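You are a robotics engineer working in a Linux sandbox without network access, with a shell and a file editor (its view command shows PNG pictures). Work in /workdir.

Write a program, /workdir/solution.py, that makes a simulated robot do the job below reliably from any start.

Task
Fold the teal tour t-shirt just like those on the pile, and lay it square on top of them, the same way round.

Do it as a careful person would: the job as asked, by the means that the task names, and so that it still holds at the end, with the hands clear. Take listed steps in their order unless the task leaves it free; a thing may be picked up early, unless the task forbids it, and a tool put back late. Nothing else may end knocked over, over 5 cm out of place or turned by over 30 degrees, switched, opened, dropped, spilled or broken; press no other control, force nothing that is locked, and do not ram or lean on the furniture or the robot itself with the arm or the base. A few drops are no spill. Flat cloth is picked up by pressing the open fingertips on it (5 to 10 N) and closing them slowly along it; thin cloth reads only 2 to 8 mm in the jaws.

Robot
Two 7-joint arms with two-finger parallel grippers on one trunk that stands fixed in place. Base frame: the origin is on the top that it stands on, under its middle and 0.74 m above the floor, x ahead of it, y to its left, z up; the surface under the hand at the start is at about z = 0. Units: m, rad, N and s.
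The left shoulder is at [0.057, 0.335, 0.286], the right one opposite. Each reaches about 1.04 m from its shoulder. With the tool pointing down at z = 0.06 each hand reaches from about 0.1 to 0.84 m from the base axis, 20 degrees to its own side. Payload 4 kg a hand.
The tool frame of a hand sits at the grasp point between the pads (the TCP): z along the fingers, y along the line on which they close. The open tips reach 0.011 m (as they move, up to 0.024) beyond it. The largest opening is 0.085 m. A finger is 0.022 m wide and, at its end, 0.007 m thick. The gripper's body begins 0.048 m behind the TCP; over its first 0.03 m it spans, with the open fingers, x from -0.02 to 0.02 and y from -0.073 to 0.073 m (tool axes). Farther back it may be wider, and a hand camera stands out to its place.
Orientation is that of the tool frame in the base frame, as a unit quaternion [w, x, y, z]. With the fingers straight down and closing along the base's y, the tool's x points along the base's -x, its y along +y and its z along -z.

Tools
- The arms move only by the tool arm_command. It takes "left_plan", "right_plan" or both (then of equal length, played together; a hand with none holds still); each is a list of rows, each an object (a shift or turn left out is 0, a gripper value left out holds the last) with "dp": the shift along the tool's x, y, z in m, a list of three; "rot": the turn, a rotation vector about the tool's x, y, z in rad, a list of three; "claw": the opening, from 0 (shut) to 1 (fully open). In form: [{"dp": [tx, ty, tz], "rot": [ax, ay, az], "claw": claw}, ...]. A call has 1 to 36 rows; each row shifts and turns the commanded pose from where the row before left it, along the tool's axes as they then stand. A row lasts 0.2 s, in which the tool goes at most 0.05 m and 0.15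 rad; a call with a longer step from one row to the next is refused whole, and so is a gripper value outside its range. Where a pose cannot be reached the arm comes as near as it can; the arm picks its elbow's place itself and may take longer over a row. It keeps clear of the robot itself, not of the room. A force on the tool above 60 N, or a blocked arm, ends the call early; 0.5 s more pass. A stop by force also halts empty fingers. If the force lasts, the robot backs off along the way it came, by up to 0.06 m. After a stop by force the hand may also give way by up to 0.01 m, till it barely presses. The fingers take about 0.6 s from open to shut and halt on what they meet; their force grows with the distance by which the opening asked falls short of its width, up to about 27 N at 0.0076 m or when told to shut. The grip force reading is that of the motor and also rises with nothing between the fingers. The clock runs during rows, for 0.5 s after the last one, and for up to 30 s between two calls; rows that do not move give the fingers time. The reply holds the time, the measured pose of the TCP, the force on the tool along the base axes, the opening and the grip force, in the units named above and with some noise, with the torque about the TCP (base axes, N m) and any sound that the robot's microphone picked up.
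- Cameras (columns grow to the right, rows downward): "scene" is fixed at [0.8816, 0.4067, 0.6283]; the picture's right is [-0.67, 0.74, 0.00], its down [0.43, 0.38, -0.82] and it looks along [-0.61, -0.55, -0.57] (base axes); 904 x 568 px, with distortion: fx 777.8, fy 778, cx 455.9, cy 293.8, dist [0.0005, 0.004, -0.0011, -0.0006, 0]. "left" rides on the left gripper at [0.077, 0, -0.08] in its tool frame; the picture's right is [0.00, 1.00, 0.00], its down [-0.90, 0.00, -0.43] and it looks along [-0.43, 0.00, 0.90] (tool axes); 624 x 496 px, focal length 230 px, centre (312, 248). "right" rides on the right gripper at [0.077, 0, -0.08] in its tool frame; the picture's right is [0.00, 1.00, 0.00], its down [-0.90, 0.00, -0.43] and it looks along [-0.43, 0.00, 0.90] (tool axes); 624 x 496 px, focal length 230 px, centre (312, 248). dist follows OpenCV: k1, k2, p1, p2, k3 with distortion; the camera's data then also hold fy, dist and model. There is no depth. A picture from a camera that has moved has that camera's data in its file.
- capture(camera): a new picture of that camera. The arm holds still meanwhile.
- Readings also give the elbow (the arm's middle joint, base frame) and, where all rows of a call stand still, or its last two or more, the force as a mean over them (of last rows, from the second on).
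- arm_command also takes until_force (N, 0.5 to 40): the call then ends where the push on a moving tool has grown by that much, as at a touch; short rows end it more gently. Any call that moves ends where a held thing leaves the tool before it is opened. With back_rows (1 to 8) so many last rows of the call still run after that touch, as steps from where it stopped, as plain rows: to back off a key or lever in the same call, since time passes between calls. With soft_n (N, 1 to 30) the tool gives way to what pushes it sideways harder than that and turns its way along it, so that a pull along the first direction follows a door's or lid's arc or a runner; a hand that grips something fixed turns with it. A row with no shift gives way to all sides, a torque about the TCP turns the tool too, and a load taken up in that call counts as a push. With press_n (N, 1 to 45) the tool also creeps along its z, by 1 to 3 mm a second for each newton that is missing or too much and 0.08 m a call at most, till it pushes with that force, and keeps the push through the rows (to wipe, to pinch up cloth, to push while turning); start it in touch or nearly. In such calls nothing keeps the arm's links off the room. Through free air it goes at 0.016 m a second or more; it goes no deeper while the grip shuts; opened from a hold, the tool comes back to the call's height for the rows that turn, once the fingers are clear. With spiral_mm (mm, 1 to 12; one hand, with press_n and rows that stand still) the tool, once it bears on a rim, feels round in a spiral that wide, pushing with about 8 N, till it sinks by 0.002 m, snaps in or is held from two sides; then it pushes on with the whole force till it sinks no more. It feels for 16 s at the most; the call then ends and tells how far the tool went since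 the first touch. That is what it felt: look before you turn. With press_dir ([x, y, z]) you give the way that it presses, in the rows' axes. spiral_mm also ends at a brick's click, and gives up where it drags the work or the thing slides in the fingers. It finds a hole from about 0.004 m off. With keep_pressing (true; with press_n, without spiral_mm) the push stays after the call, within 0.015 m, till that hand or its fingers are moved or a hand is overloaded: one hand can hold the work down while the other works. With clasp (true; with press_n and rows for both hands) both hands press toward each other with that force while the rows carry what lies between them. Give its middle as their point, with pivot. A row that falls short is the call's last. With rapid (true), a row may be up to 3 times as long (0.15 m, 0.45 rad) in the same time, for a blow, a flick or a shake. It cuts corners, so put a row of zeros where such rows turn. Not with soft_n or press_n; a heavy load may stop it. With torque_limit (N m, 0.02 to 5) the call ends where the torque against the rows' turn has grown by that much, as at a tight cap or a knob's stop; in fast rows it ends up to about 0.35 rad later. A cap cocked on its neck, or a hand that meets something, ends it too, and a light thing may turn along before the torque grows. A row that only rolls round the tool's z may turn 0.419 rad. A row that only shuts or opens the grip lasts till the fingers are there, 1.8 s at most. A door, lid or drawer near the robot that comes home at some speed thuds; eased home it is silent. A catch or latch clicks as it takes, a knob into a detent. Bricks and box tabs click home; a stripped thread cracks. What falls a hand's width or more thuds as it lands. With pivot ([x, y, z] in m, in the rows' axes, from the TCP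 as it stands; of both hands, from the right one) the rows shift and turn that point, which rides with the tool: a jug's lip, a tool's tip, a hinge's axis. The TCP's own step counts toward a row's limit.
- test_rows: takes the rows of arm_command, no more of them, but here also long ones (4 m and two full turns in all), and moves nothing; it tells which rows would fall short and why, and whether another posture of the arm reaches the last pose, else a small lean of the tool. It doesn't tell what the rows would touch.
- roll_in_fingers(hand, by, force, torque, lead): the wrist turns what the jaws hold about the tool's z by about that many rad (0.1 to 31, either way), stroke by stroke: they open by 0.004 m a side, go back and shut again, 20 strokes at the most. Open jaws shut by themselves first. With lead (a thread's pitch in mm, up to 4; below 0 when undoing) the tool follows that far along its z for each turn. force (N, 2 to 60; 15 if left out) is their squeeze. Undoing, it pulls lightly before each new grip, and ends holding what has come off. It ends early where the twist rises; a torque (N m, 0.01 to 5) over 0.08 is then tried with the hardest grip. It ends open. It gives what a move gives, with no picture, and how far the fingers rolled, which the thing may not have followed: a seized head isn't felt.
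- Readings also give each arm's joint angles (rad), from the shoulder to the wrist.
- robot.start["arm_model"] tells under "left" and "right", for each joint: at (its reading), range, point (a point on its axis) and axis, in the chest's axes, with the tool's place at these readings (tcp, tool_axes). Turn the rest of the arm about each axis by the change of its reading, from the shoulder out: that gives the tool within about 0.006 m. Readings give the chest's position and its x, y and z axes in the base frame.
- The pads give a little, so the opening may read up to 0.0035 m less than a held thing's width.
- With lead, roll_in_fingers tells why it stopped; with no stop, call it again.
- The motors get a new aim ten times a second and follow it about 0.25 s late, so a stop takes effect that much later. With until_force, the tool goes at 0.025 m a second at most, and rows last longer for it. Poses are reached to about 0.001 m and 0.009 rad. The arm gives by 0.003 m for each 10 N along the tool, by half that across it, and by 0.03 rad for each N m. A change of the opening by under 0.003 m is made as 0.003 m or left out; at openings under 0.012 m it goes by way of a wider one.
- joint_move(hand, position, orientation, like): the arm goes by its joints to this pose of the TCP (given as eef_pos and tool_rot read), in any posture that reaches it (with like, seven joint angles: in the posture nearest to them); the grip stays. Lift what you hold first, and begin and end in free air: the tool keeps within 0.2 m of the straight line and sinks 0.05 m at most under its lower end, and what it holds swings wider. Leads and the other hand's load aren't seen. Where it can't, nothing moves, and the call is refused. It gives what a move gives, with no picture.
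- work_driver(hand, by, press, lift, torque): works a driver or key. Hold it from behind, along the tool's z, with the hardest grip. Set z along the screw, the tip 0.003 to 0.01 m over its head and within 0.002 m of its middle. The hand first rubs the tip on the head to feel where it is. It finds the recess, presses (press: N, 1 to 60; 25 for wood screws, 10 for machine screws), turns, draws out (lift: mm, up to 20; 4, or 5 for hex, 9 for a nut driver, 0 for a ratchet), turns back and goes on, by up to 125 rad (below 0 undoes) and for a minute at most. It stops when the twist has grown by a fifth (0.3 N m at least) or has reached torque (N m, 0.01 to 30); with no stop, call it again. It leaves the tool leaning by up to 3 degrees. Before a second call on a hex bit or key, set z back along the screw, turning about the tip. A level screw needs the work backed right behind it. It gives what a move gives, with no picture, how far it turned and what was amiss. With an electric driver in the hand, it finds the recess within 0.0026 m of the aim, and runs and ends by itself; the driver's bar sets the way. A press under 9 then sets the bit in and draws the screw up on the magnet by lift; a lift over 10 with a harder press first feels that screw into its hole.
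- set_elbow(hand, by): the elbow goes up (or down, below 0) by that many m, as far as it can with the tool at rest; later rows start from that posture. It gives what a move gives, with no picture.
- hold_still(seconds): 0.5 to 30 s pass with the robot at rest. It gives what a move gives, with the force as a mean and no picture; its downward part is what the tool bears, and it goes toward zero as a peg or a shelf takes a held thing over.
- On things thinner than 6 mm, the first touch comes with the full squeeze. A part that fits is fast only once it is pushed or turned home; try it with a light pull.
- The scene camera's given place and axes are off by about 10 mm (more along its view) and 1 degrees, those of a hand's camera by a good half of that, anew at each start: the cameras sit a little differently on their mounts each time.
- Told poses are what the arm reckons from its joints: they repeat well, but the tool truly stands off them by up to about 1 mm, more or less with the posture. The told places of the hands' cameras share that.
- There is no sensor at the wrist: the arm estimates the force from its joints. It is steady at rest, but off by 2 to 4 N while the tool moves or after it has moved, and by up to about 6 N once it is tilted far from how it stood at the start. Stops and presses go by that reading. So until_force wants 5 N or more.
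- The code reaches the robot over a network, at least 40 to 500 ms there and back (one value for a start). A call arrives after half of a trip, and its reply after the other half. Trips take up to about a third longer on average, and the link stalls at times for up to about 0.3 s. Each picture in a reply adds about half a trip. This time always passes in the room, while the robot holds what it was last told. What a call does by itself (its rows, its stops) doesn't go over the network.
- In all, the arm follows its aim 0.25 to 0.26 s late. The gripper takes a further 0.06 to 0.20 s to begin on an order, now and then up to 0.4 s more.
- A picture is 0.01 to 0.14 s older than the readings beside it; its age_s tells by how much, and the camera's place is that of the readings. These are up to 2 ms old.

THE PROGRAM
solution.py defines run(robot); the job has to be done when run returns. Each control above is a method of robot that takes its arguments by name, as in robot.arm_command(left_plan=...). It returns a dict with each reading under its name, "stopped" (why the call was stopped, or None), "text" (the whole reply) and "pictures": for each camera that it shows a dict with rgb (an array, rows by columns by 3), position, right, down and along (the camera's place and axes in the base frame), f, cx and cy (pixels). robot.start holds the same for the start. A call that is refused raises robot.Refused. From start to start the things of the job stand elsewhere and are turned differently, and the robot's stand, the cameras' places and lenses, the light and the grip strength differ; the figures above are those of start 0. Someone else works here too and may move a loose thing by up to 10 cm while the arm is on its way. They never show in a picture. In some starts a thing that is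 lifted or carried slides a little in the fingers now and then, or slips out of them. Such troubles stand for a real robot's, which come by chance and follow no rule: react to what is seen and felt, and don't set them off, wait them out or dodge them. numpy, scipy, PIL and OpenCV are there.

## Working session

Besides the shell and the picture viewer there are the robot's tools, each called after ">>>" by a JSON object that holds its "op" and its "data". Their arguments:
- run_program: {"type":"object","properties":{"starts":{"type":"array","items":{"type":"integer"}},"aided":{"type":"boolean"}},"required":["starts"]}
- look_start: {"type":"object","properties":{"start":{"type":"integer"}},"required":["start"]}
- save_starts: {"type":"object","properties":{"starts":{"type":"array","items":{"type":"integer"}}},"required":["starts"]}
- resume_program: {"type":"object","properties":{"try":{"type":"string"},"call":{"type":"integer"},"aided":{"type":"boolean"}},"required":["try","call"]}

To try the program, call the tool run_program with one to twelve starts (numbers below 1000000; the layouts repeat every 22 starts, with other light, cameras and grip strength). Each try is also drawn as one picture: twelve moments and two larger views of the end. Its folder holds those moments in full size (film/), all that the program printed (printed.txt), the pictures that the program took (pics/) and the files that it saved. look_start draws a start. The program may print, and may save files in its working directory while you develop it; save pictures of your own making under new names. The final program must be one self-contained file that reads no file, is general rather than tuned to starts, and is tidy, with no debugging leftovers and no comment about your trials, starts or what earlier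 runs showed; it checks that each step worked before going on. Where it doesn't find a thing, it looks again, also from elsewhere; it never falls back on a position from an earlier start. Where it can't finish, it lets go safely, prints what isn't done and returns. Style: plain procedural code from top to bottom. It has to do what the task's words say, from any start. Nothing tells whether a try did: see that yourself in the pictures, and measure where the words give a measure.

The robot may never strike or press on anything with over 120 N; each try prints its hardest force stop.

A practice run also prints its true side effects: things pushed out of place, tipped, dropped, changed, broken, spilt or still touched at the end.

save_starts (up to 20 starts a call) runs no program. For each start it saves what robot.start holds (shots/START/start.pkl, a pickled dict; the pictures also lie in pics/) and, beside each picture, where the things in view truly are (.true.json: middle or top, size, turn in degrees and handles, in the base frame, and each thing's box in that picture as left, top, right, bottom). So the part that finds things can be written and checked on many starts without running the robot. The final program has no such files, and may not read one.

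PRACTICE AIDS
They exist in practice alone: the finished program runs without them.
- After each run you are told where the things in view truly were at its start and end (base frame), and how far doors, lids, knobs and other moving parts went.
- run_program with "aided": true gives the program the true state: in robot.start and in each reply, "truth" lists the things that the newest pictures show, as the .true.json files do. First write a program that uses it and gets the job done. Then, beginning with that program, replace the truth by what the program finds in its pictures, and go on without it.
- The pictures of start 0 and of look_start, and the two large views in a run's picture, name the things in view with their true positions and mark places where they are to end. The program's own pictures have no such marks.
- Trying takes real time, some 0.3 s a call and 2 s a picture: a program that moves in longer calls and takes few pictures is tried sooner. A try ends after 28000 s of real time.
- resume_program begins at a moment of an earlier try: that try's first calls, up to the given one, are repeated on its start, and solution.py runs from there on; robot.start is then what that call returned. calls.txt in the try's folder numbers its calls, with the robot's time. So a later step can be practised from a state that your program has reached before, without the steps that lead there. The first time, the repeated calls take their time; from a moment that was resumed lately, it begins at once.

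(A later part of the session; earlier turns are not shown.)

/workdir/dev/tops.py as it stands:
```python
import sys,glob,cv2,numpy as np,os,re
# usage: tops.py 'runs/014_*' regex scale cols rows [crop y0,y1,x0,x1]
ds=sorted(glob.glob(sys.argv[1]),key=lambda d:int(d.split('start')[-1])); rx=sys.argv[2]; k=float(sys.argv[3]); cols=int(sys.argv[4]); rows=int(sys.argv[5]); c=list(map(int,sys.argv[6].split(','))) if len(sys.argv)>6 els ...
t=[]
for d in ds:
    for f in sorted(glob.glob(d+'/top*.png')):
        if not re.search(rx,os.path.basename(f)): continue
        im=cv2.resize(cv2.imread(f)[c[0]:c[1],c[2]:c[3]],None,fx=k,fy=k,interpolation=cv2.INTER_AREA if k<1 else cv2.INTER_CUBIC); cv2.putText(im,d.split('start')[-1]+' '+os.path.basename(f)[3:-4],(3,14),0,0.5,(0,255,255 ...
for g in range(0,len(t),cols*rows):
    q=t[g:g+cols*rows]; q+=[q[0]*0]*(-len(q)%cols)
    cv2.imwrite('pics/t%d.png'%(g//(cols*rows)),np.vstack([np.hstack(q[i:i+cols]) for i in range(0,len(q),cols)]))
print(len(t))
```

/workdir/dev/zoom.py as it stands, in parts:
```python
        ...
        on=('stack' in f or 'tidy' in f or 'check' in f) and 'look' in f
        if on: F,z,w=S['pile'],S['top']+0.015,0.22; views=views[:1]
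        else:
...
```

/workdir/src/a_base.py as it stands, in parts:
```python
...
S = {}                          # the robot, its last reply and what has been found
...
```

View /workdir/pics/t0.png

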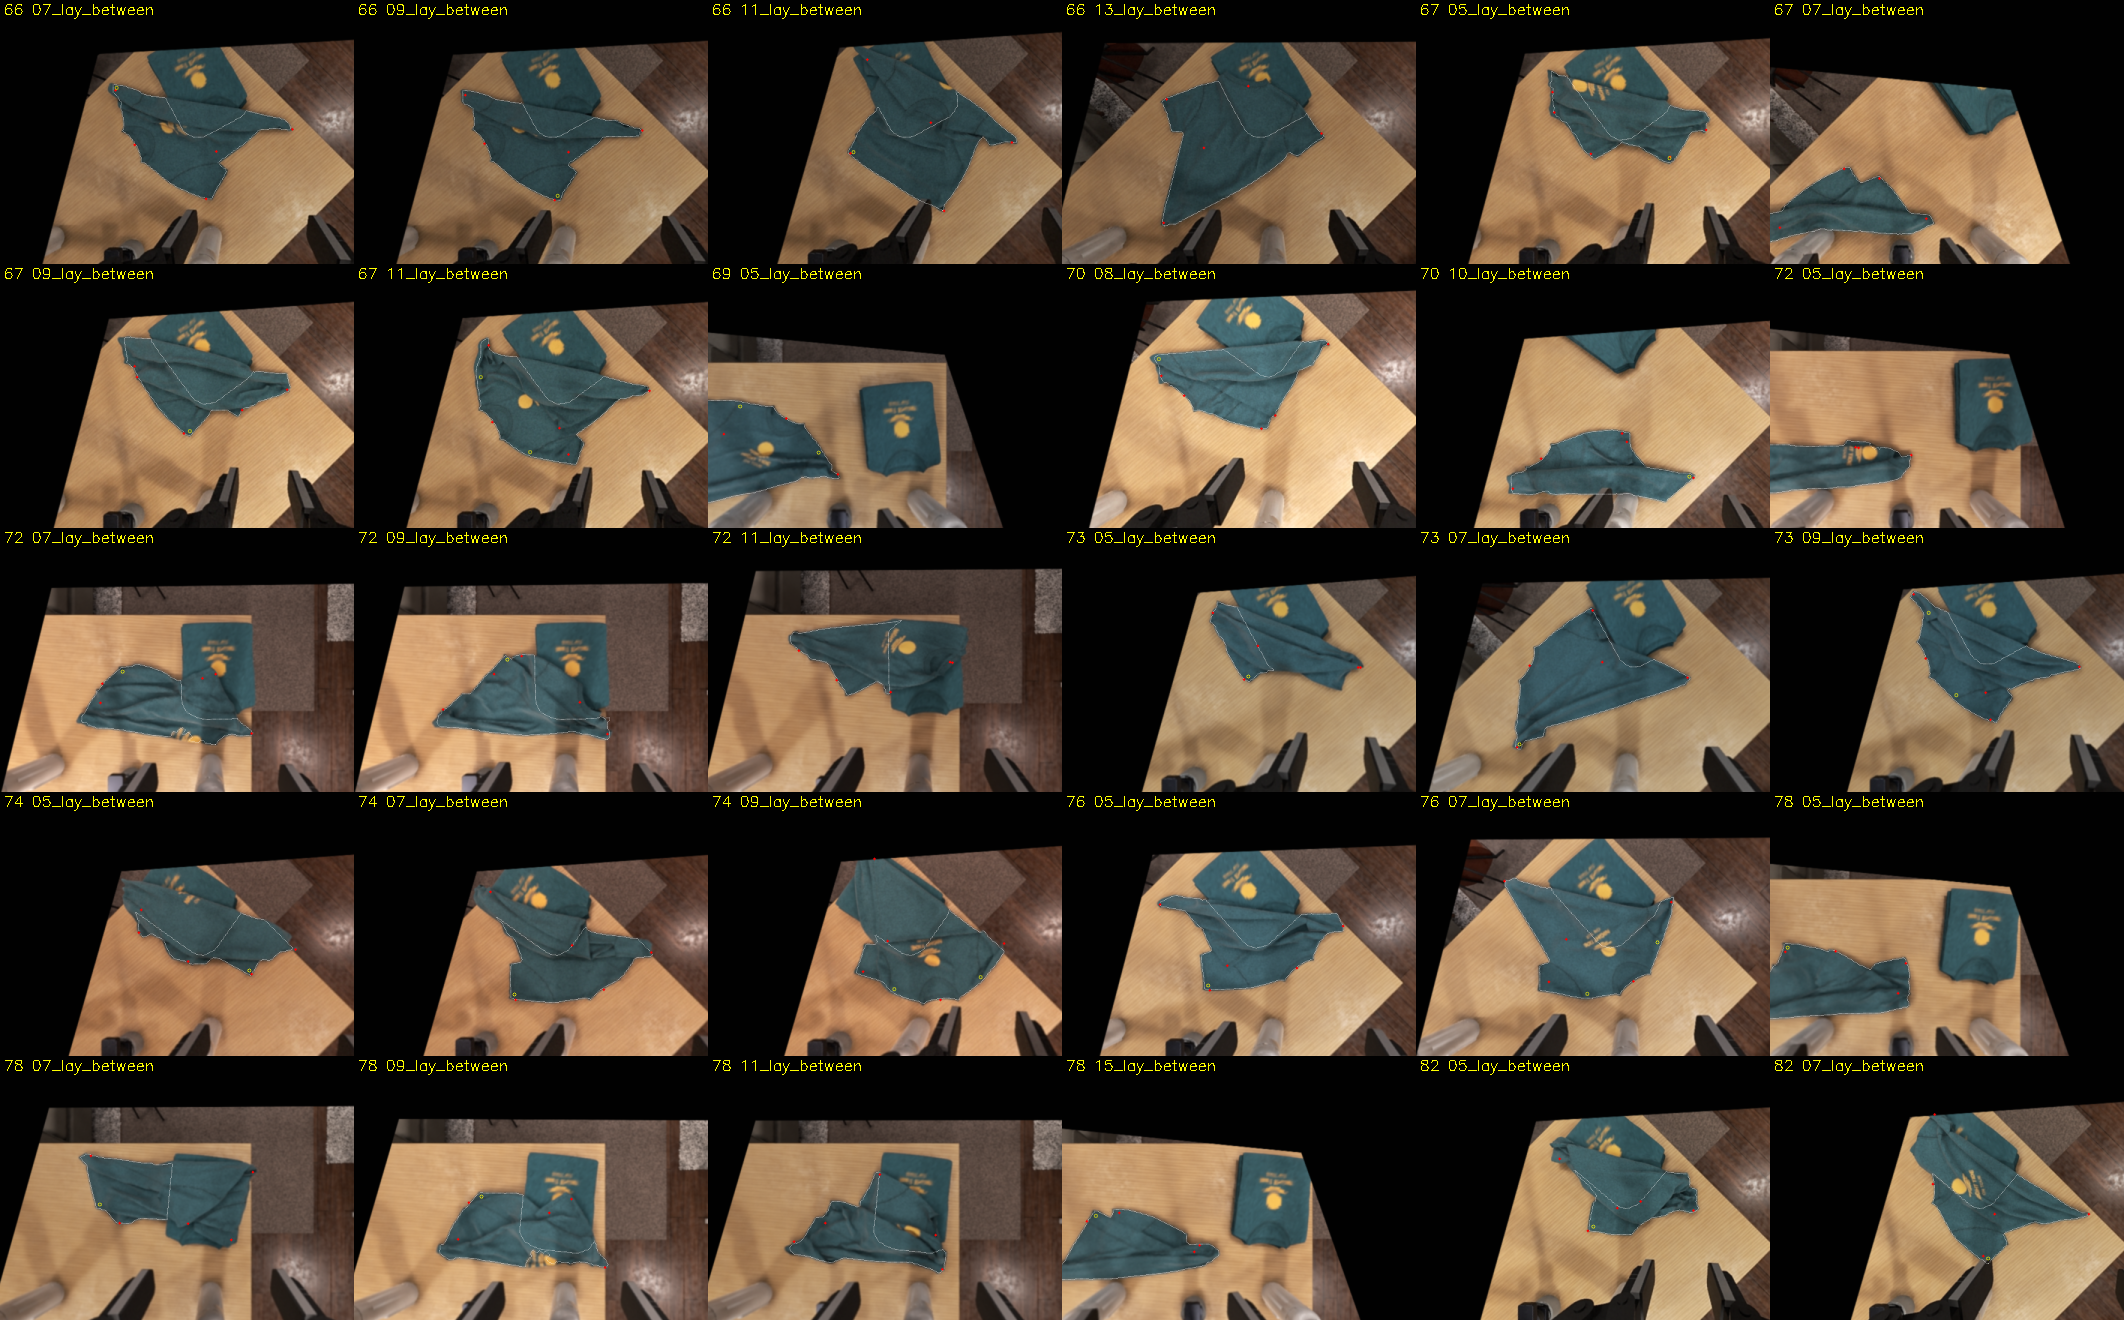

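```bash
cd /workdir && for d in 69 73 74 76 86 285 67; do echo "#### $d"; grep -h "VARIANT\|HALVED\|RESULT\|SHORT\|PILEFIT" runs/016_start$d/log.txt | cut -c1-260; done; python3 - <<'E'
s=open('dev/zoom.py').read()
s=s.replace("if on: F,z,w=S['pile'],S['top']+0.015,0.22","if on: F,z,w=S['pile'],S['top']+0.015,0.38")
open('dev/zoom.py','w').write(s)
E
python3 dev/zoom.py 'runs/016_*' 'halve|stacked|tidy' 5 0.002
```

```text
#### 69
  PILEFIT [0.358, -0.239] 95.9 [0.27, 0.355, 0.054] margins [0.059, 0.077, 0.026, 0.015, 0.041, 0.03, 0.038, 0.028]
  VARIANT halve run0 corners [[-0.274, 0.109], [0.241, 0.095], [-0.261, 0.357], [0.207, 0.349]] hem [[-0.268, 0.136], [0.162, 0.097]] sleeves [[-0.224, 0.191], [0.219, 0.169]] neck [[-0.005, 0.023]] top 0.034 open 0.48
  VARIANT halve run12 corners [[-0.246, 0.043], [0.243, 0.093], [-0.254, 0.342], [0.221, 0.345]] hem [[-0.227, 0.055], [0.191, 0.062]] sleeves [[-0.209, 0.203], [0.219, 0.185]] neck [[-0.004, 0.025]] top 0.036 open 0.48
  VARIANT halve straight corners [[-0.227, 0.04], [0.227, 0.017], [-0.303, 0.271], [0.254, 0.294]] hem [[-0.21, 0.078], [0.225, 0.039]] sleeves [[-0.208, 0.199], [0.196, 0.203]] neck [[-0.005, 0.026]] top 0.033 open 0.45
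  VARIANT halve final corners [[-0.227, 0.053], [0.203, 0.053], [-0.255, 0.334], [0.221, 0.353]] hem [[-0.214, 0.075], [0.206, 0.075]] sleeves [[-0.207, 0.204], [0.218, 0.195]] neck [[-0.006, 0.025]] top 0.036 open 0.48
  PILEFIT [0.358, -0.239] 95.9 [0.27, 0.355, 0.054] margins [0.059, 0.077, 0.026, 0.015, 0.041, 0.03, 0.038, 0.028]
  HALVED L 0.344 top [0.037, 0.03, 0.018, 0.02, -0.004, 0.015, 0.04] corners [[-0.213, 0.045], [0.216, 0.04], [-0.238, 0.328], [0.239, 0.34]] hem [[-0.2, 0.066], [0.218, 0.063]] sleeves [[-0.192, 0.197], [0.233, 0.182]] neck [[0.005, 0.013]] top 0.036 open 0.4
  VARIANT stack nodrift corners [[-0.124, 0.018], [0.124, 0.02], [-0.135, 0.395], [0.118, 0.356]] hem [[-0.058, 0.346], [0.036, 0.287]] sleeves [[-0.074, 0.133], [-0.017, 0.157]] neck [[0.01, 0.008]] top 0.121 open 0.30
  VARIANT stack lead5 corners [[-0.134, 0.009], [0.129, 0.026], [-0.153, 0.39], [0.117, 0.351]] hem [[-0.073, 0.311], [-0.02, 0.281]] sleeves [[-0.074, 0.123], [-0.05, 0.134]] neck [[0.013, 0.005]] top 0.119 open 0.30
  VARIANT stack mid corners [[-0.162, -0.009], [0.019, -0.017], [-0.186, 0.38], [0.024, 0.345]] hem [[-0.095, 0.301], [0.007, 0.272]] sleeves [[-0.128, 0.114], [-0.013, 0.116]] neck [[-0.041, 0.001]] top 0.176 open 0.24
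  VARIANT stack final corners [[-0.148, 0.005], [0.096, -0.012], [-0.152, 0.386], [0.116, 0.351]] hem [[-0.068, 0.301], [0.007, 0.272]] sleeves [[-0.075, 0.123], [-0.013, 0.116]] neck [[0.019, 0.001]] top 0.114 open 0.31
  SHORT [0.0, 0.0]
  RESULT sun [0.009, 0.157] turn -2.6
  RESULT stacked out 0.040 corners [[-0.151, 0.006], [0.137, 0.026], [-0.155, 0.384], [0.118, 0.345]] hem [[-0.07, 0.301], [0.007, 0.272]] sleeves [[-0.076, 0.122], [-0.013, 0.116]] neck [[0.019, 0.001]] top 0.112 open 0.32
  RESULT sun [-0.011, 0.184] turn -12.6
  RESULT tidy out 0.031 corners [[-0.165, 0.034], [0.113, 0.029], [-0.156, 0.385], [0.104, 0.357]] hem [[-0.067, 0.299], [0.007, 0.273]] sleeves [[-0.079, 0.13], [-0.014, 0.116]] neck [[0.005, 0.012]] top 0.107 open 0.30
  RESULT sun [-0.012, 0.131] turn -3.6
  RESULT tidy out 0.030 corners [[-0.162, 0.023], [0.126, 0.007], [-0.148, 0.385], [0.098, 0.341]] hem [[-0.067, 0.298], [0.006, 0.273]] sleeves [[-0.079, 0.127], [-0.014, 0.116]] neck [[0.004, -0.015]] top 0.108 open 0.31
#### 73
  PILEFIT [0.685, -0.375] 118.2 [0.273, 0.358, 0.052] margins [0.074, 0.079, 0.055, 0.045, 0.004, 0.053, 0.043, 0.044]
  PILEFIT [0.662, -0.387] 118.2 [0.273, 0.358, 0.052] margins [0.074, 0.079, 0.055, 0.045, 0.004, 0.047, 0.043, 0.044]
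  PILEFIT [0.683, -0.377] 118.8 [0.273, 0.358, 0.052] margins [0.074, 0.079, 0.055, 0.045, 0.005, 0.052, 0.043, 0.045]
  PILEFIT [0.695, -0.37] 118.6 [0.273, 0.358, 0.052] margins [0.074, 0.079, 0.055, 0.045, 0.005, 0.052, 0.043, 0.045]
  VARIANT halve run0 corners [[-0.229, 0.083], [0.192, 0.07], [-0.217, 0.362], [0.234, 0.352]] hem [[-0.16, 0.106], [0.203, 0.312]] sleeves [[-0.237, 0.207], [0.193, 0.141]] neck [[-0.082, 0.184]] top 0.054 open 0.36
  VARIANT halve run12 corners [[-0.229, 0.083], [0.198, 0.077], [-0.216, 0.344], [0.241, 0.343]] hem [[-0.112, 0.06], [0.241, 0.297]] sleeves [[-0.248, 0.21], [0.212, 0.145]] neck [[-0.081, 0.186]] top 0.050 open 0.38
  VARIANT halve straight corners [[-0.228, 0.084], [0.176, 0.048], [-0.245, 0.284], [0.253, 0.284]] hem [[-0.108, 0.077], [0.206, 0.198]] sleeves [[-0.222, 0.212], [0.217, 0.155]] neck [[-0.084, 0.186]] top 0.049 open 0.37
  VARIANT halve final corners [[-0.243, 0.09], [0.2, 0.073], [-0.197, 0.349], [0.25, 0.336]] hem [[-0.119, 0.077], [0.207, 0.307]] sleeves [[-0.226, 0.203], [0.214, 0.153]] neck [[-0.084, 0.19]] top 0.054 open 0.38
  PILEFIT [0.686, -0.374] 118.2 [0.273, 0.358, 0.052] margins [0.074, 0.079, 0.055, 0.045, 0.005, 0.052, 0.043, 0.045]
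  PILEFIT [0.685, -0.374] 118.3 [0.273, 0.358, 0.052] margins [0.074, 0.079, 0.055, 0.045, 0.005, 0.052, 0.043, 0.045]
#### 74
  PILEFIT [0.575, -0.243] 144.6 [0.273, 0.358, 0.054] margins [0.033, 0.068, -0.0, -0.022, -0.03, -0.004, -0.01, -0.022]
  VARIANT halve run0 corners [[-0.223, 0.081], [0.253, 0.103], [-0.143, 0.362], [0.226, 0.354]] hem [[-0.21, 0.083], [0.156, 0.118]] sleeves [[-0.233, 0.199], [0.212, 0.163]] neck [[-0.005, 0.018]] top 0.066 open 0.45
  VARIANT halve run12 corners [[-0.229, 0.079], [0.219, 0.067], [-0.203, 0.298], [0.229, 0.356]] hem [[-0.174, 0.051], [0.211, 0.085]] sleeves [[-0.241, 0.204], [0.204, 0.195]] neck [[-0.001, 0.02]] top 0.068 open 0.44
  VARIANT halve straight corners [[-0.231, 0.081], [0.199, 0.033], [-0.238, 0.265], [0.262, 0.293]] hem [[-0.179, 0.081], [0.181, 0.057]] sleeves [[-0.242, 0.203], [0.206, 0.182]] neck [[-0.003, 0.025]] top 0.080 open 0.39
  VARIANT halve final corners [[-0.223, 0.069], [0.221, 0.058], [-0.201, 0.308], [0.213, 0.359]] hem [[-0.196, 0.081], [0.194, 0.059]] sleeves [[-0.235, 0.201], [0.197, 0.205]] neck [[-0.005, 0.029]] top 0.076 open 0.42
  PILEFIT [0.575, -0.243] 144.9 [0.273, 0.358, 0.054] margins [0.033, 0.068, -0.0, -0.022, -0.03, -0.004, -0.01, -0.022]
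  HALVED L 0.335 top [0.067, 0.041, 0.011, 0.02, -0.002, 0.023, 0.035] corners [[-0.216, 0.075], [0.219, 0.041], [-0.188, 0.314], [0.229, 0.342]] hem [[-0.195, 0.086], [0.193, 0.044]] sleeves [[-0.227, 0.21], [0.204, 0.19]] neck [[-0.002, 0.011]] top 0.075 ope
  VARIANT stack nodrift corners [[-0.151, 0.032], [0.113, 0.015], [-0.095, 0.431], [0.188, 0.31]] hem [[-0.066, 0.381], [0.118, 0.279]] sleeves [[-0.072, 0.107], [-0.036, 0.138]] neck [[-0.007, 0.009]] top 0.106 open 0.33
  VARIANT stack lead5 corners [[-0.097, 0.006], [0.124, 0.021], [-0.096, 0.392], [0.125, 0.347]] hem [[-0.023, 0.293], [0.009, 0.309]] sleeves [[-0.096, 0.122], [-0.063, 0.102]] neck [[-0.003, 0.009]] top 0.137 open 0.29
  VARIANT stack mid corners [[-0.193, 0.015], [0.024, 0.016], [-0.149, 0.382], [0.081, 0.325]] hem [[-0.022, 0.284], [-0.017, 0.33]] sleeves [[-0.122, 0.099], [-0.06, 0.114]] neck [[-0.079, 0.012]] top 0.179 open 0.24
  VARIANT stack final corners [[-0.146, 0.023], [0.13, 0.028], [-0.098, 0.412], [0.124, 0.349]] hem [[-0.022, 0.284], [0.011, 0.336]] sleeves [[-0.069, 0.099], [-0.059, 0.115]] neck [[-0.007, 0.014]] top 0.122 open 0.29
  SHORT [0.0, 0.0]
  RESULT sun [0.004, 0.174] turn -0.4
  RESULT stacked out 0.047 corners [[-0.147, 0.023], [0.14, 0.023], [-0.103, 0.409], [0.12, 0.342]] hem [[-0.022, 0.284], [0.007, 0.336]] sleeves [[-0.07, 0.098], [-0.06, 0.114]] neck [[-0.008, 0.013]] top 0.121 open 0.29
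  RESULT sun [-0.012, 0.185] turn -2.6
  RESULT tidy out 0.047 corners [[-0.154, 0.027], [0.128, 0.035], [-0.113, 0.402], [0.089, 0.363]] hem [[-0.022, 0.284], [-0.006, 0.348]] sleeves [[-0.079, 0.109], [-0.061, 0.119]] neck [[-0.017, 0.021]] top 0.111 open 0.29
#### 76
  PILEFIT [0.611, -0.245] 131.9 [0.273, 0.358, 0.056] margins [0.067, 0.079, 0.039, 0.023, 0.016, 0.027, 0.025, 0.015]
  VARIANT halve run0 corners [[-0.254, 0.102], [0.233, 0.093], [-0.232, 0.366], [0.238, 0.356]] hem [[-0.185, 0.113], [0.22, 0.136]] sleeves [[-0.238, 0.198], [0.211, 0.213]] neck [[-0.003, 0.023]] top 0.048 open 0.49
  VARIANT halve run12 corners [[-0.25, 0.101], [0.255, 0.06], [-0.203, 0.367], [0.239, 0.351]] hem [[-0.181, 0.066], [0.245, 0.062]] sleeves [[-0.231, 0.188], [0.24, 0.23]] neck [[-0.002, 0.022]] top 0.044 open 0.46
  VARIANT halve straight corners [[-0.188, 0.025], [0.265, 0.033], [-0.274, 0.278], [0.241, 0.31]] hem [[-0.165, 0.098], [0.265, 0.061]] sleeves [[-0.212, 0.213], [0.237, 0.231]] neck [[-0.002, 0.024]] top 0.048 open 0.43
  VARIANT halve final corners [[-0.238, 0.092], [0.263, 0.082], [-0.205, 0.368], [0.244, 0.358]] hem [[-0.163, 0.104], [0.253, 0.087]] sleeves [[-0.24, 0.195], [0.23, 0.203]] neck [[-0.003, 0.021]] top 0.044 open 0.47
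  PILEFIT [0.611, -0.245] 132.2 [0.273, 0.358, 0.056] margins [0.067, 0.079, 0.039, 0.023, 0.016, 0.027, 0.025, 0.015]
  PILEFIT [0.611, -0.245] 132.2 [0.273, 0.358, 0.056] margins [0.067, 0.079, 0.039, 0.023, 0.016, 0.027, 0.025, 0.015]
  HALVED L 0.351 top [0.061, 0.027, -0.0, 0.02, 0.007, 0.042, 0.074] corners [[-0.237, 0.081], [0.258, 0.092], [-0.218, 0.361], [0.229, 0.368]] hem [[-0.163, 0.099], [0.248, 0.099]] sleeves [[-0.246, 0.185], [0.222, 0.213]] neck [[-0.003, 0.014]] top 0.038 ope
  VARIANT stack nodrift corners [[-0.152, 0.025], [0.128, 0.035], [-0.127, 0.359], [0.124, 0.355]] hem [[-0.022, 0.128], [0.002, 0.112]] sleeves [[-0.031, 0.147], [-0.022, 0.134]] neck [[0.001, 0.016]] top 0.121 open 0.30
  VARIANT stack lead5 corners [[-0.161, 0.016], [0.132, 0.036], [-0.129, 0.335], [0.125, 0.351]] hem [[-0.013, 0.112], [0.002, 0.103]] sleeves [[-0.065, 0.111], [-0.05, 0.135]] neck [[0.008, 0.01]] top 0.117 open 0.29
  VARIANT stack mid corners [[-0.178, -0.007], [0.015, -0.002], [-0.165, 0.349], [0.045, 0.329]] hem [[-0.072, 0.095], [-0.042, 0.105]] sleeves [[-0.091, 0.134], [-0.021, 0.094]] neck [[-0.049, 0.009]] top 0.183 open 0.24
  VARIANT stack final corners [[-0.164, 0.009], [0.134, 0.038], [-0.134, 0.341], [0.122, 0.353]] hem [[-0.034, 0.105], [-0.001, 0.103]] sleeves [[-0.047, 0.135], [-0.021, 0.094]] neck [[0.011, 0.009]] top 0.110 open 0.30
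  SHORT [0.0, 0.0]
  RESULT sun [0.003, 0.161] turn -4.0
  RESULT stacked out 0.024 corners [[-0.165, 0.008], [0.137, 0.038], [-0.139, 0.34], [0.122, 0.341]] hem [[-0.034, 0.105], [-0.001, 0.103]] sleeves [[-0.049, 0.135], [-0.021, 0.094]] neck [[0.011, 0.009]] top 0.108 open 0.31
  RESULT sun [-0.018, 0.183] turn -3.0
  RESULT tidy out 0.040 corners [[-0.183, 0.029], [0.115, 0.041], [-0.149, 0.361], [0.112, 0.348]] hem [[-0.044, 0.115], [-0.013, 0.114]] sleeves [[-0.054, 0.146], [-0.025, 0.102]] neck [[-0.008, 0.02]] top 0.101 open 0.31
#### 86
  PILEFIT [0.779, -0.448] 129.2 [0.271, 0.357, 0.055] margins [0.075, 0.07, 0.058, 0.061, 0.01, 0.044, 0.048, 0.049]
  PILEFIT [0.779, -0.448] 129.2 [0.271, 0.357, 0.055] margins [0.075, 0.07, 0.058, 0.061, 0.01, 0.044, 0.048, 0.049]
  PILEFIT [0.777, -0.45] 129.7 [0.271, 0.357, 0.055] margins [0.075, 0.07, 0.058, 0.061, 0.01, 0.044, 0.048, 0.049]
  PILEFIT [0.778, -0.449] 129.8 [0.271, 0.357, 0.055] margins [0.075, 0.07, 0.058, 0.061, 0.01, 0.044, 0.048, 0.049]
  VARIANT halve run0 corners [[-0.235, 0.095], [0.23, 0.083], [-0.222, 0.368], [0.251, 0.348]] hem [[-0.194, 0.129], [0.197, 0.144]] sleeves [[-0.279, 0.222], [0.244, 0.206]] neck [[0.001, 0.024]] top 0.045 open 0.48
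  VARIANT halve run12 corners [[-0.192, 0.051], [0.265, 0.061], [-0.218, 0.342], [0.259, 0.337]] hem [[-0.18, 0.048], [0.254, 0.058]] sleeves [[-0.226, 0.21], [0.229, 0.206]] neck [[-0.003, 0.02]] top 0.041 open 0.47
  VARIANT halve straight corners [[-0.227, 0.09], [0.266, 0.054], [-0.245, 0.299], [0.28, 0.291]] hem [[-0.181, 0.099], [0.232, 0.119]] sleeves [[-0.221, 0.221], [0.208, 0.209]] neck [[-0.001, 0.027]] top 0.038 open 0.41
  VARIANT halve final corners [[-0.231, 0.099], [0.265, 0.114], [-0.214, 0.354], [0.256, 0.342]] hem [[-0.185, 0.081], [0.24, 0.151]] sleeves [[-0.228, 0.231], [0.222, 0.205]] neck [[-0.006, 0.024]] top 0.039 open 0.47
  PILEFIT [0.779, -0.448] 129.2 [0.271, 0.357, 0.055] margins [0.075, 0.07, 0.058, 0.061, 0.01, 0.044, 0.048, 0.049]
  HALVED L 0.352 top [0.065, 0.03, 0.005, 0.02, 0.002, 0.031, 0.069] corners [[-0.213, 0.066], [0.262, 0.113], [-0.221, 0.342], [0.248, 0.342]] hem [[-0.184, 0.07], [0.237, 0.15]] sleeves [[-0.233, 0.219], [0.218, 0.203]] neck [[-0.004, 0.014]] top 0.037 open 
  VARIANT stack nodrift corners [[-0.007, 0.035], [0.274, 0.006], [-0.015, 0.396], [0.271, 0.33]] hem [[0.072, 0.263], [0.153, 0.249]] sleeves [[0.087, 0.088], [0.11, 0.173]] neck [[0.132, 0.004]] top 0.118 open 0.30
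  VARIANT stack lead5 corners [[0.015, 0.004], [0.281, 0.01], [-0.051, 0.381], [0.272, 0.326]] hem [[0.043, 0.242], [0.116, 0.255]] sleeves [[0.068, 0.159], [0.096, 0.084]] neck [[0.14, -0.003]] top 0.114 open 0.32
  VARIANT stack mid corners [[-0.023, -0.008], [0.19, 0.009], [-0.063, 0.38], [0.161, 0.322]] hem [[0.055, 0.251], [0.12, 0.257]] sleeves [[0.029, 0.075], [0.098, 0.154]] neck [[0.076, -0.007]] top 0.181 open 0.25
  VARIANT stack final corners [[0.036, -0.001], [0.283, 0.011], [-0.038, 0.384], [0.263, 0.328]] hem [[0.063, 0.252], [0.12, 0.257]] sleeves [[0.097, 0.155], [0.108, 0.075]] neck [[0.15, -0.005]] top 0.117 open 0.31
  SHORT [-0.145, 0.026]
  RESULT stacked out 0.123 corners [[0.027, 0.007], [0.279, 0.008], [-0.038, 0.384], [0.273, 0.315]] hem [[0.063, 0.252], [0.12, 0.257]] sleeves [[0.097, 0.155], [0.108, 0.076]] neck [[0.135, 0.006]] top 0.116 open 0.31
  RESULT sun [0.011, 0.161] turn 38.8
  RESULT tidy out 0.063 corners [[-0.104, 0.03], [0.153, -0.007], [-0.04, 0.398], [0.196, 0.29]] hem [[-0.01, 0.256], [0.082, 0.249]] sleeves [[0.051, 0.081], [0.07, 0.161]] neck [[0.007, 0.023]] top 0.111 open 0.29
#### 285
  PILEFIT [0.534, -0.706] 94.9 [0.273, 0.357, 0.053] margins [0.08, 0.08, 0.088, 0.082, 0.039, 0.079, 0.083, 0.071]
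  VARIANT halve run0 corners [[-0.236, 0.09], [0.227, 0.073], [-0.243, 0.363], [0.225, 0.339]] hem [[-0.229, 0.134], [0.22, 0.136]] sleeves [[-0.212, 0.204], [0.236, 0.14]] neck [[-0.011, 0.064]] top 0.041 open 0.44
  VARIANT halve run12 corners [[-0.232, 0.082], [0.229, 0.074], [-0.213, 0.36], [0.249, 0.33]] hem [[-0.184, 0.064], [0.25, 0.133]] sleeves [[-0.219, 0.201], [0.239, 0.143]] neck [[-0.01, 0.082]] top 0.052 open 0.44
  VARIANT halve straight corners [[-0.234, 0.081], [0.278, 0.051], [-0.272, 0.284], [0.253, 0.305]] hem [[-0.181, 0.109], [0.278, 0.051]] sleeves [[-0.224, 0.2], [0.222, 0.147]] neck [[-0.012, 0.102]] top 0.044 open 0.42
  VARIANT halve final corners [[-0.235, 0.084], [0.229, 0.077], [-0.219, 0.364], [0.265, 0.349]] hem [[-0.175, 0.084], [0.283, 0.142]] sleeves [[-0.225, 0.203], [0.228, 0.144]] neck [[-0.011, 0.098]] top 0.041 open 0.45
  PILEFIT [0.534, -0.706] 94.9 [0.273, 0.357, 0.053] margins [0.08, 0.08, 0.088, 0.082, 0.039, 0.079, 0.083, 0.071]
  PILEFIT [0.534, -0.706] 94.9 [0.273, 0.357, 0.053] margins [0.08, 0.08, 0.088, 0.082, 0.039, 0.079, 0.083, 0.071]
  HALVED L 0.314 top [0.023, 0.0, 0.0, 0.02, 0.007, -0.003, 0.0] corners [[-0.196, 0.02], [0.263, -0.0], [-0.184, 0.3], [0.3, 0.296]] hem [[-0.132, 0.018], [0.323, 0.09]] sleeves [[-0.187, 0.138], [0.275, 0.093]] neck [[0.031, 0.039]] top 0.043 open 0.46
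  VARIANT stack nodrift corners [[0.101, -0.057], [0.368, -0.09], [0.095, 0.291], [0.355, 0.238]] hem [[0.147, 0.191], [0.16, 0.236]] sleeves [[0.181, 0.075], [0.205, -0.026]] neck [[0.272, -0.052]] top 0.113 open 0.30
  VARIANT stack lead5 corners [[0.095, -0.065], [0.371, -0.094], [0.113, 0.305], [0.358, 0.236]] hem [[0.15, 0.182], [0.163, 0.227]] sleeves [[0.183, 0.053], [0.209, -0.035]] neck [[0.273, -0.053]] top 0.106 open 0.30
  VARIANT stack mid corners [[0.05, -0.074], [0.285, -0.099], [0.03, 0.288], [0.245, 0.247]] hem [[0.117, 0.203], [0.149, 0.162]] sleeves [[0.181, 0.029], [0.19, -0.036]] neck [[0.212, -0.05]] top 0.175 open 0.26
    sweep([end + np.r_[s * outward + z * drift, z, 0, 0] for s, z in ((0.07, mid[1] * 0.75), (0.04, mid[1] * 0.5), (0.01, 0.032), (0, 0.02))], 0.06); log('  VARIANT stack final', in_frame(F))
#### 67
  PILEFIT [0.68, -0.308] 126.0 [0.274, 0.359, 0.054] margins [0.076, 0.08, 0.061, 0.039, 0.02, 0.054, 0.049, 0.042]
  VARIANT halve run0 corners [[-0.256, 0.108], [0.231, 0.09], [-0.246, 0.373], [0.236, 0.359]] hem [[-0.256, 0.108], [0.199, 0.095]] sleeves [[-0.238, 0.22], [0.247, 0.172]] neck [[-0.01, 0.023]] top 0.045 open 0.49
  VARIANT halve run12 corners [[-0.231, 0.074], [0.235, 0.067], [-0.234, 0.353], [0.246, 0.356]] hem [[-0.219, 0.068], [0.222, 0.072]] sleeves [[-0.23, 0.212], [0.228, 0.164]] neck [[-0.009, 0.022]] top 0.034 open 0.47
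    plain_lay(end, outward, t, d); log('  VARIANT halve', name, in_frame(F))
15
```

View /workdir/pics/z0.png

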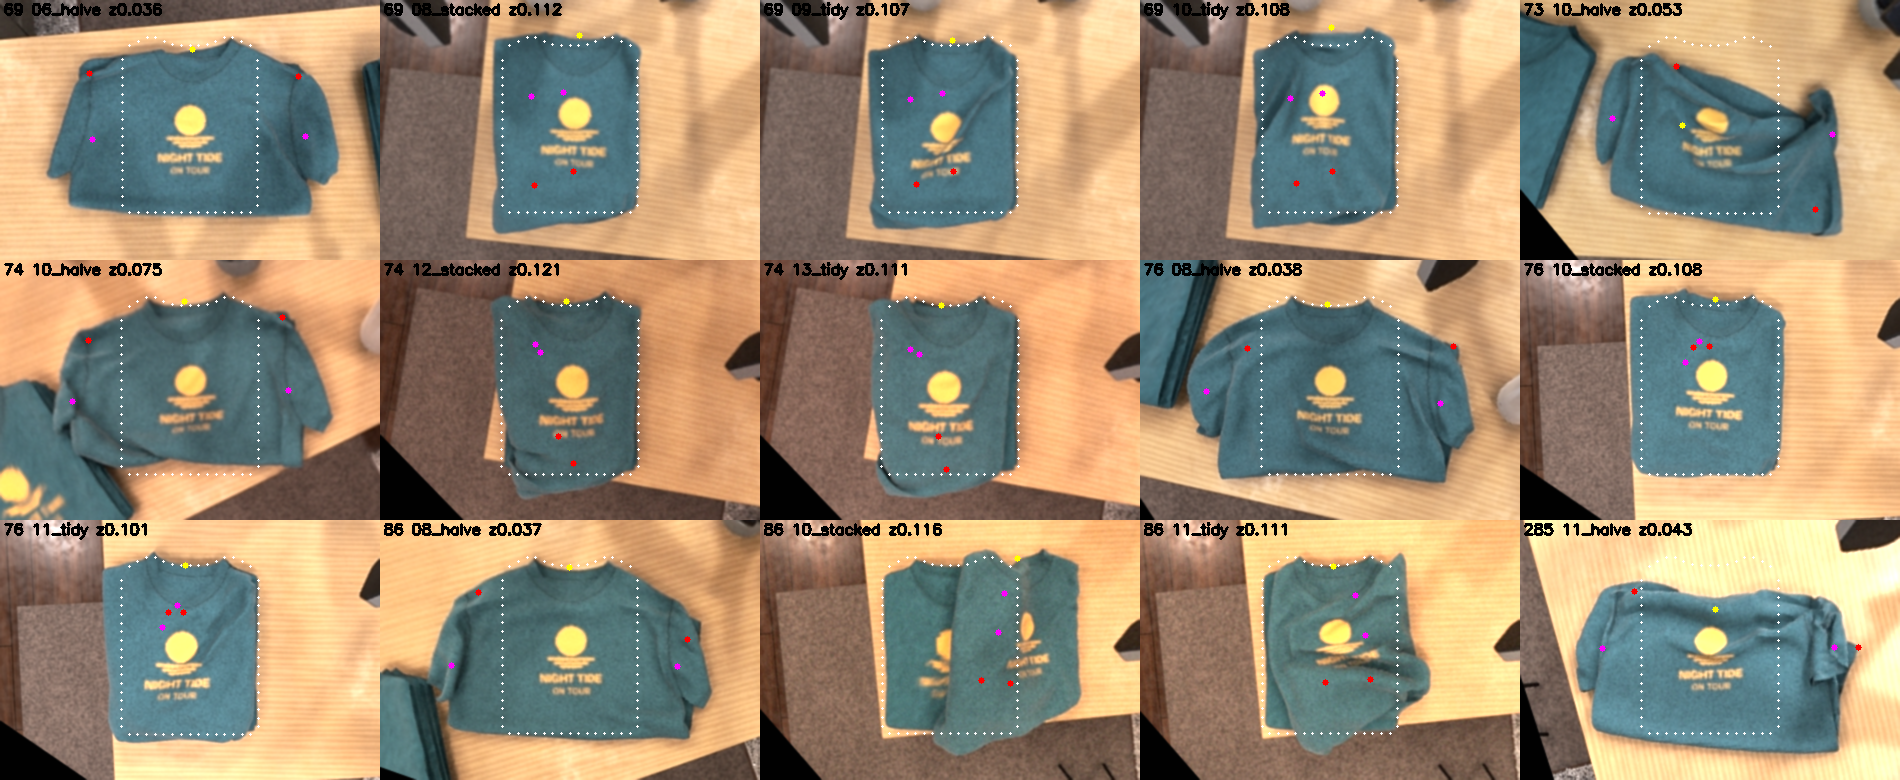

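```bash
cd /workdir && for d in 69 74 76 86 285; do echo "#### $d"; awk '/== stack/,/VARIANT stack nodrift/' runs/016_start$d/log.txt | grep -v "^     Q\|travel" | cut -c1-200; done; for d in 44 45; do echo "#### $d"; awk '/== stack/,/RESULT/' runs/015_start$d/log.txt | grep -v "^     Q\|travel" | cut -c1-200; done
```

```text
#### 69
== stack
85 pinch<lift_line /2 w1955 t 254.0  | l [0.256, 0.148, 0.068] F[1, -4, 0] g0.0400 | r [0.506, 0.12, 0.067] F[1, 1, 0] g0.0403
86 pinch<lift_line /16 w1987 t 257.9  | l [0.256, 0.147, 0.004] F[0, -3, 12] g0.0081 | r [0.508, 0.122, 0.004] F[2, 1, 3] g0.0064
87 glide<lift_line /15 w2032 t 262.1  | l [0.286, 0.398, 0.576] F[3, -2, -3] g0.0036 | r [0.537, 0.371, 0.576] F[1, 0, 0] g0.0031
88 glide<lay /21 w2084 t 267.3  | l [0.506, -0.213, 0.548] F[2, -3, -2] g0.0031 | r [0.258, -0.24, 0.545] F[1, 0, 0] g0.0031
89 lay<lay /18 w2144 t 271.9  | l [0.498, -0.101, 0.075] F[2, -3, -1] g0.0031 | r [0.242, -0.129, 0.074] F[1, 0, -2] g0.0031
  VARIANT stack nodrift corners [[-0.124, 0.018], [0.124, 0.02], [-0.135, 0.395], [0.118, 0.356]] hem [[-0.058, 0.346], [0.036, 0.287]] sleeves [[-0.074, 0.133], [-0.017, 0.157]] neck [[0.01, 0.008]] 
#### 74
== stack
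128 pinch<lift_line /2 w2574 t 364.3  | l [0.378, 0.165, 0.068] F[-1, 0, 0] g0.0397 | r [0.136, 0.08, 0.068] F[0, 0, 1] g0.0403
129 pinch<lift_line /16 w2604 t 368.1  | l [0.381, 0.164, 0.004] F[-2, 1, 10] g0.0071 | r [0.137, 0.083, 0.004] F[-1, 0, 9] g0.0071
130 glide<lift_line /15 w2641 t 372.1  | l [0.464, -0.072, 0.575] F[-1, 0, 3] g0.0023 | r [0.221, -0.15, 0.578] F[-1, 1, 0] g0.0032
131 glide<lay /10 w2669 t 375.6  | l [0.651, -0.119, 0.547] F[-2, 0, 2] g0.0023 | r [0.504, -0.328, 0.547] F[0, 1, 0] g0.0032
132 lay<lay /19 w2717 t 380.2  | l [0.557, -0.056, 0.074] F[0, -2, 0] g0.0023 | r [0.409, -0.265, 0.074] F[1, 0, 0] g0.0032
  VARIANT stack nodrift corners [[-0.151, 0.032], [0.113, 0.015], [-0.095, 0.431], [0.188, 0.31]] hem [[-0.066, 0.381], [0.118, 0.279]] sleeves [[-0.072, 0.107], [-0.036, 0.138]] neck [[-0.007, 0.009]
#### 76
== stack
109 pinch<lift_line /2 w2126 t 318.2  | l [0.335, 0.306, 0.07] F[0, 0, -1] g0.0404 | r [0.205, 0.097, 0.069] F[0, 0, 0] g0.0404
110 pinch<lift_line /16 w2164 t 322.1  | l [0.337, 0.305, 0.005] F[0, -1, 11] g0.0064 | r [0.205, 0.101, 0.004] F[0, 0, 9] g0.0032
111 pinch<lift_line /2 w2193 t 323.7  | l [0.337, 0.305, 0.005] F[0, -1, 11] g0.0064 | r [0.205, 0.099, 0.003] F[-1, 1, 1] g0.0501
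112 pinch<lift_line /12 w2245 t 326.8  | l [0.337, 0.305, 0.005] F[0, -1, 11] g0.0064 | r [0.206, 0.1, 0.004] F[1, 0, 10] g0.0072
113 glide<lift_line /15 w2351 t 331.0  | l [0.55, 0.172, 0.574] F[0, 0, -2] g0.0044 | r [0.421, -0.032, 0.573] F[1, 0, -1] g0.0072
114 glide<lay /10 w2404 t 334.5  | l [0.718, -0.136, 0.551] F[0, 4, -2] g0.0040 | r [0.54, -0.299, 0.547] F[0, 2, -2] g0.0068
115 lay<lay /19 w2484 t 339.7  | l [0.645, -0.05, 0.076] F[0, 0, 0] g0.0036 | r [0.461, -0.217, 0.076] F[2, 0, 0] g0.0068
  VARIANT stack nodrift corners [[-0.152, 0.025], [0.128, 0.035], [-0.127, 0.359], [0.124, 0.355]] hem [[-0.022, 0.128], [0.002, 0.112]] sleeves [[-0.031, 0.147], [-0.022, 0.134]] neck [[0.001, 0.016]
#### 86
== stack
117 pinch<lift_line /2 w2231 t 344.7  | l [0.495, -0.013, 0.068] F[0, -2, 2] g0.0401 | r [0.272, -0.109, 0.069] F[-1, 0, -1] g0.0403
118 pinch<lift_line /16 w2267 t 348.5  | l [0.496, -0.015, 0.005] F[0, 0, 7] g0.0036 | r [0.272, -0.108, 0.005] F[0, 2, 12] g0.0053
119 pinch<lift_line /2 w2287 t 350.1  | l [0.495, -0.014, 0.004] F[0, -3, 3] g0.0499 | r [0.272, -0.108, 0.005] F[0, 2, 12] g0.0053
120 pinch<lift_line /12 w2325 t 353.1  | l [0.497, -0.015, 0.004] F[-1, -2, 10] g0.0055 | r [0.272, -0.108, 0.005] F[0, 2, 12] g0.0053
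121 glide<lift_line /15 w2377 t 357.1  | l [0.597, -0.246, 0.572] F[0, -2, 1] g0.0048 | r [0.375, -0.335, 0.576] F[-3, 0, -2] g0.0043
122 glide<lay /8 w2407 t 360.2  | l [0.78, -0.246, 0.547] F[-1, -2, 3] g0.0043 | r [0.592, -0.402, 0.548] F[-1, 2, -3] g0.0043
123 lay<lay /18 w2485 t 365.7  | l [0.711, -0.16, 0.075] F[2, -2, 4] g0.0041 | r [0.521, -0.317, 0.073] F[0, 1, 0] g0.0031
  VARIANT stack nodrift corners [[-0.007, 0.035], [0.274, 0.006], [-0.015, 0.396], [0.271, 0.33]] hem [[0.072, 0.263], [0.153, 0.249]] sleeves [[0.087, 0.088], [0.11, 0.173]] neck [[0.132, 0.004]] top
#### 285
== stack
140 pinch<lift_line /2 w2661 t 415.4  | l [0.451, 0.23, 0.066] F[2, 1, 1] g0.0405 | r [0.368, 0.009, 0.067] F[0, 0, 0] g0.0408
141 pinch<lift_line /16 w2696 t 419.3  | l [0.454, 0.229, 0.004] F[0, 1, 7] g0.0057 | r [0.37, 0.01, 0.005] F[-1, 0, 10] g0.0065
142 glide<lift_line /15 w2746 t 423.7  | l [0.686, 0.14, 0.576] F[1, 2, -1] g0.0032 | r [0.607, -0.077, 0.573] F[0, 0, 1] g0.0035
143 glide<lay /16 w2782 t 428.4  | l [0.543, -0.461, 0.546] F[0, 3, -1] g0.0032 | r [0.308, -0.48, 0.547] F[-1, -1, 0] g0.0035
144 lay<lay /19 w2842 t 434.1  | l [0.535, -0.348, 0.072] F[1, 2, -1] g0.0027 | r [0.303, -0.367, 0.073] F[-1, -1, 0] g0.0035
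  VARIANT stack nodrift corners [[0.101, -0.057], [0.368, -0.09], [0.095, 0.291], [0.355, 0.238]] hem [[0.147, 0.191], [0.16, 0.236]] sleeves [[0.181, 0.075], [0.205, -0.026]] neck [[0.272, -0.052]] t
#### 44
== stack
198 pinch<lift_line /2 w2796 t 565.6  | l [0.32, 0.054, 0.071] F[-1, -1, -1] g0.0399 | r [0.456, -0.14, 0.072] F[-1, -1, -1] g0.0403
199 pinch<lift_line /17 w2815 t 569.7  | l [0.321, 0.052, 0.005] F[-1, -1, 8] g0.0084 | r [0.459, -0.14, 0.004] F[2, 0, 8] g0.0068
200 glide<lift_line /15 w2848 t 573.9  | l [0.526, 0.196, 0.575] F[-1, -1, 0] g0.0076 | r [0.662, 0.004, 0.575] F[-3, 0, 0] g0.0034
201 glide<lay /14 w2875 t 577.5  | l [0.829, -0.215, 0.554] F[0, -1, 2] g0.0068 | r [0.63, -0.343, 0.553] F[-2, 0, -1] g0.0034
202 lay<stack /19 w2914 t 582.2  | l [0.763, -0.11, 0.08] F[1, -2, 1] g0.0042 | r [0.563, -0.238, 0.078] F[0, -2, 1] g0.0034
203 let_go<lay /7 w2927 t 584.8  | l [0.751, -0.093, 0.168] F[0, -1, -1] g0.0851 | r [0.552, -0.221, 0.168] F[-1, 0, -1] g0.0851
  SAVE 18 stacked {'own_corners': [[0.737, -0.265, 0.06], [0.67, -0.341, 0.072], [0.7, -0.354, 0.067], [0.705, -0.308, 0.06]], 'neck': [0.575, -0.384, 0.061], 'top_z': 0.104, 'corners': [[0.772, -0.08
  RESULT sun [-0.001, 0.197] turn 3.9
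#### 45
== stack
77 pinch<lift_line /2 w1090 t 196.5  | l [0.278, 0.009, 0.071] F[-1, 0, 2] g0.0405 | r [0.452, -0.152, 0.071] F[-2, 2, 2] g0.0405
78 pinch<lift_line /17 w1135 t 200.5  | l [0.28, 0.006, 0.005] F[0, 0, 9] g0.0060 | r [0.454, -0.151, 0.007] F[-3, -3, 15] g0.0060
79 glide<lift_line /15 w1196 t 204.5  | l [0.449, 0.191, 0.576] F[0, -2, 0] g0.0048 | r [0.624, 0.034, 0.573] F[-2, 0, 0] g0.0041
80 glide<lay /15 w1244 t 208.1  | l [0.786, -0.214, 0.551] F[-1, -1, 0] g0.0041 | r [0.594, -0.355, 0.547] F[-3, 1, 0] g0.0041
81 lay<stack /19 w1319 t 213.0  | l [0.72, -0.121, 0.079] F[0, -2, 0] g0.0036 | r [0.529, -0.262, 0.078] F[1, -1, 1] g0.0041
82 let_go<lay /7 w1340 t 215.4  | l [0.708, -0.105, 0.168] F[-2, -2, 1] g0.0848 | r [0.517, -0.245, 0.168] F[-1, 2, 0] g0.0852
  SAVE 7 stacked {'own_corners': [[0.604, -0.264, 0.06], [0.54, -0.283, 0.069], [0.678, -0.349, 0.082], [0.681, -0.353, 0.064]], 'neck': [0.585, -0.383, 0.068], 'top_z': 0.112, 'corners': [[0.736, -0.
  RESULT sun [-0.005, 0.183] turn -0.9
```

```bash
cd /workdir && python3 dev/tops.py 'runs/016_start7[28]' 'pick_up|hang|lay_between' 0.75 6 5 100,420,60,500
```

```text
25
```

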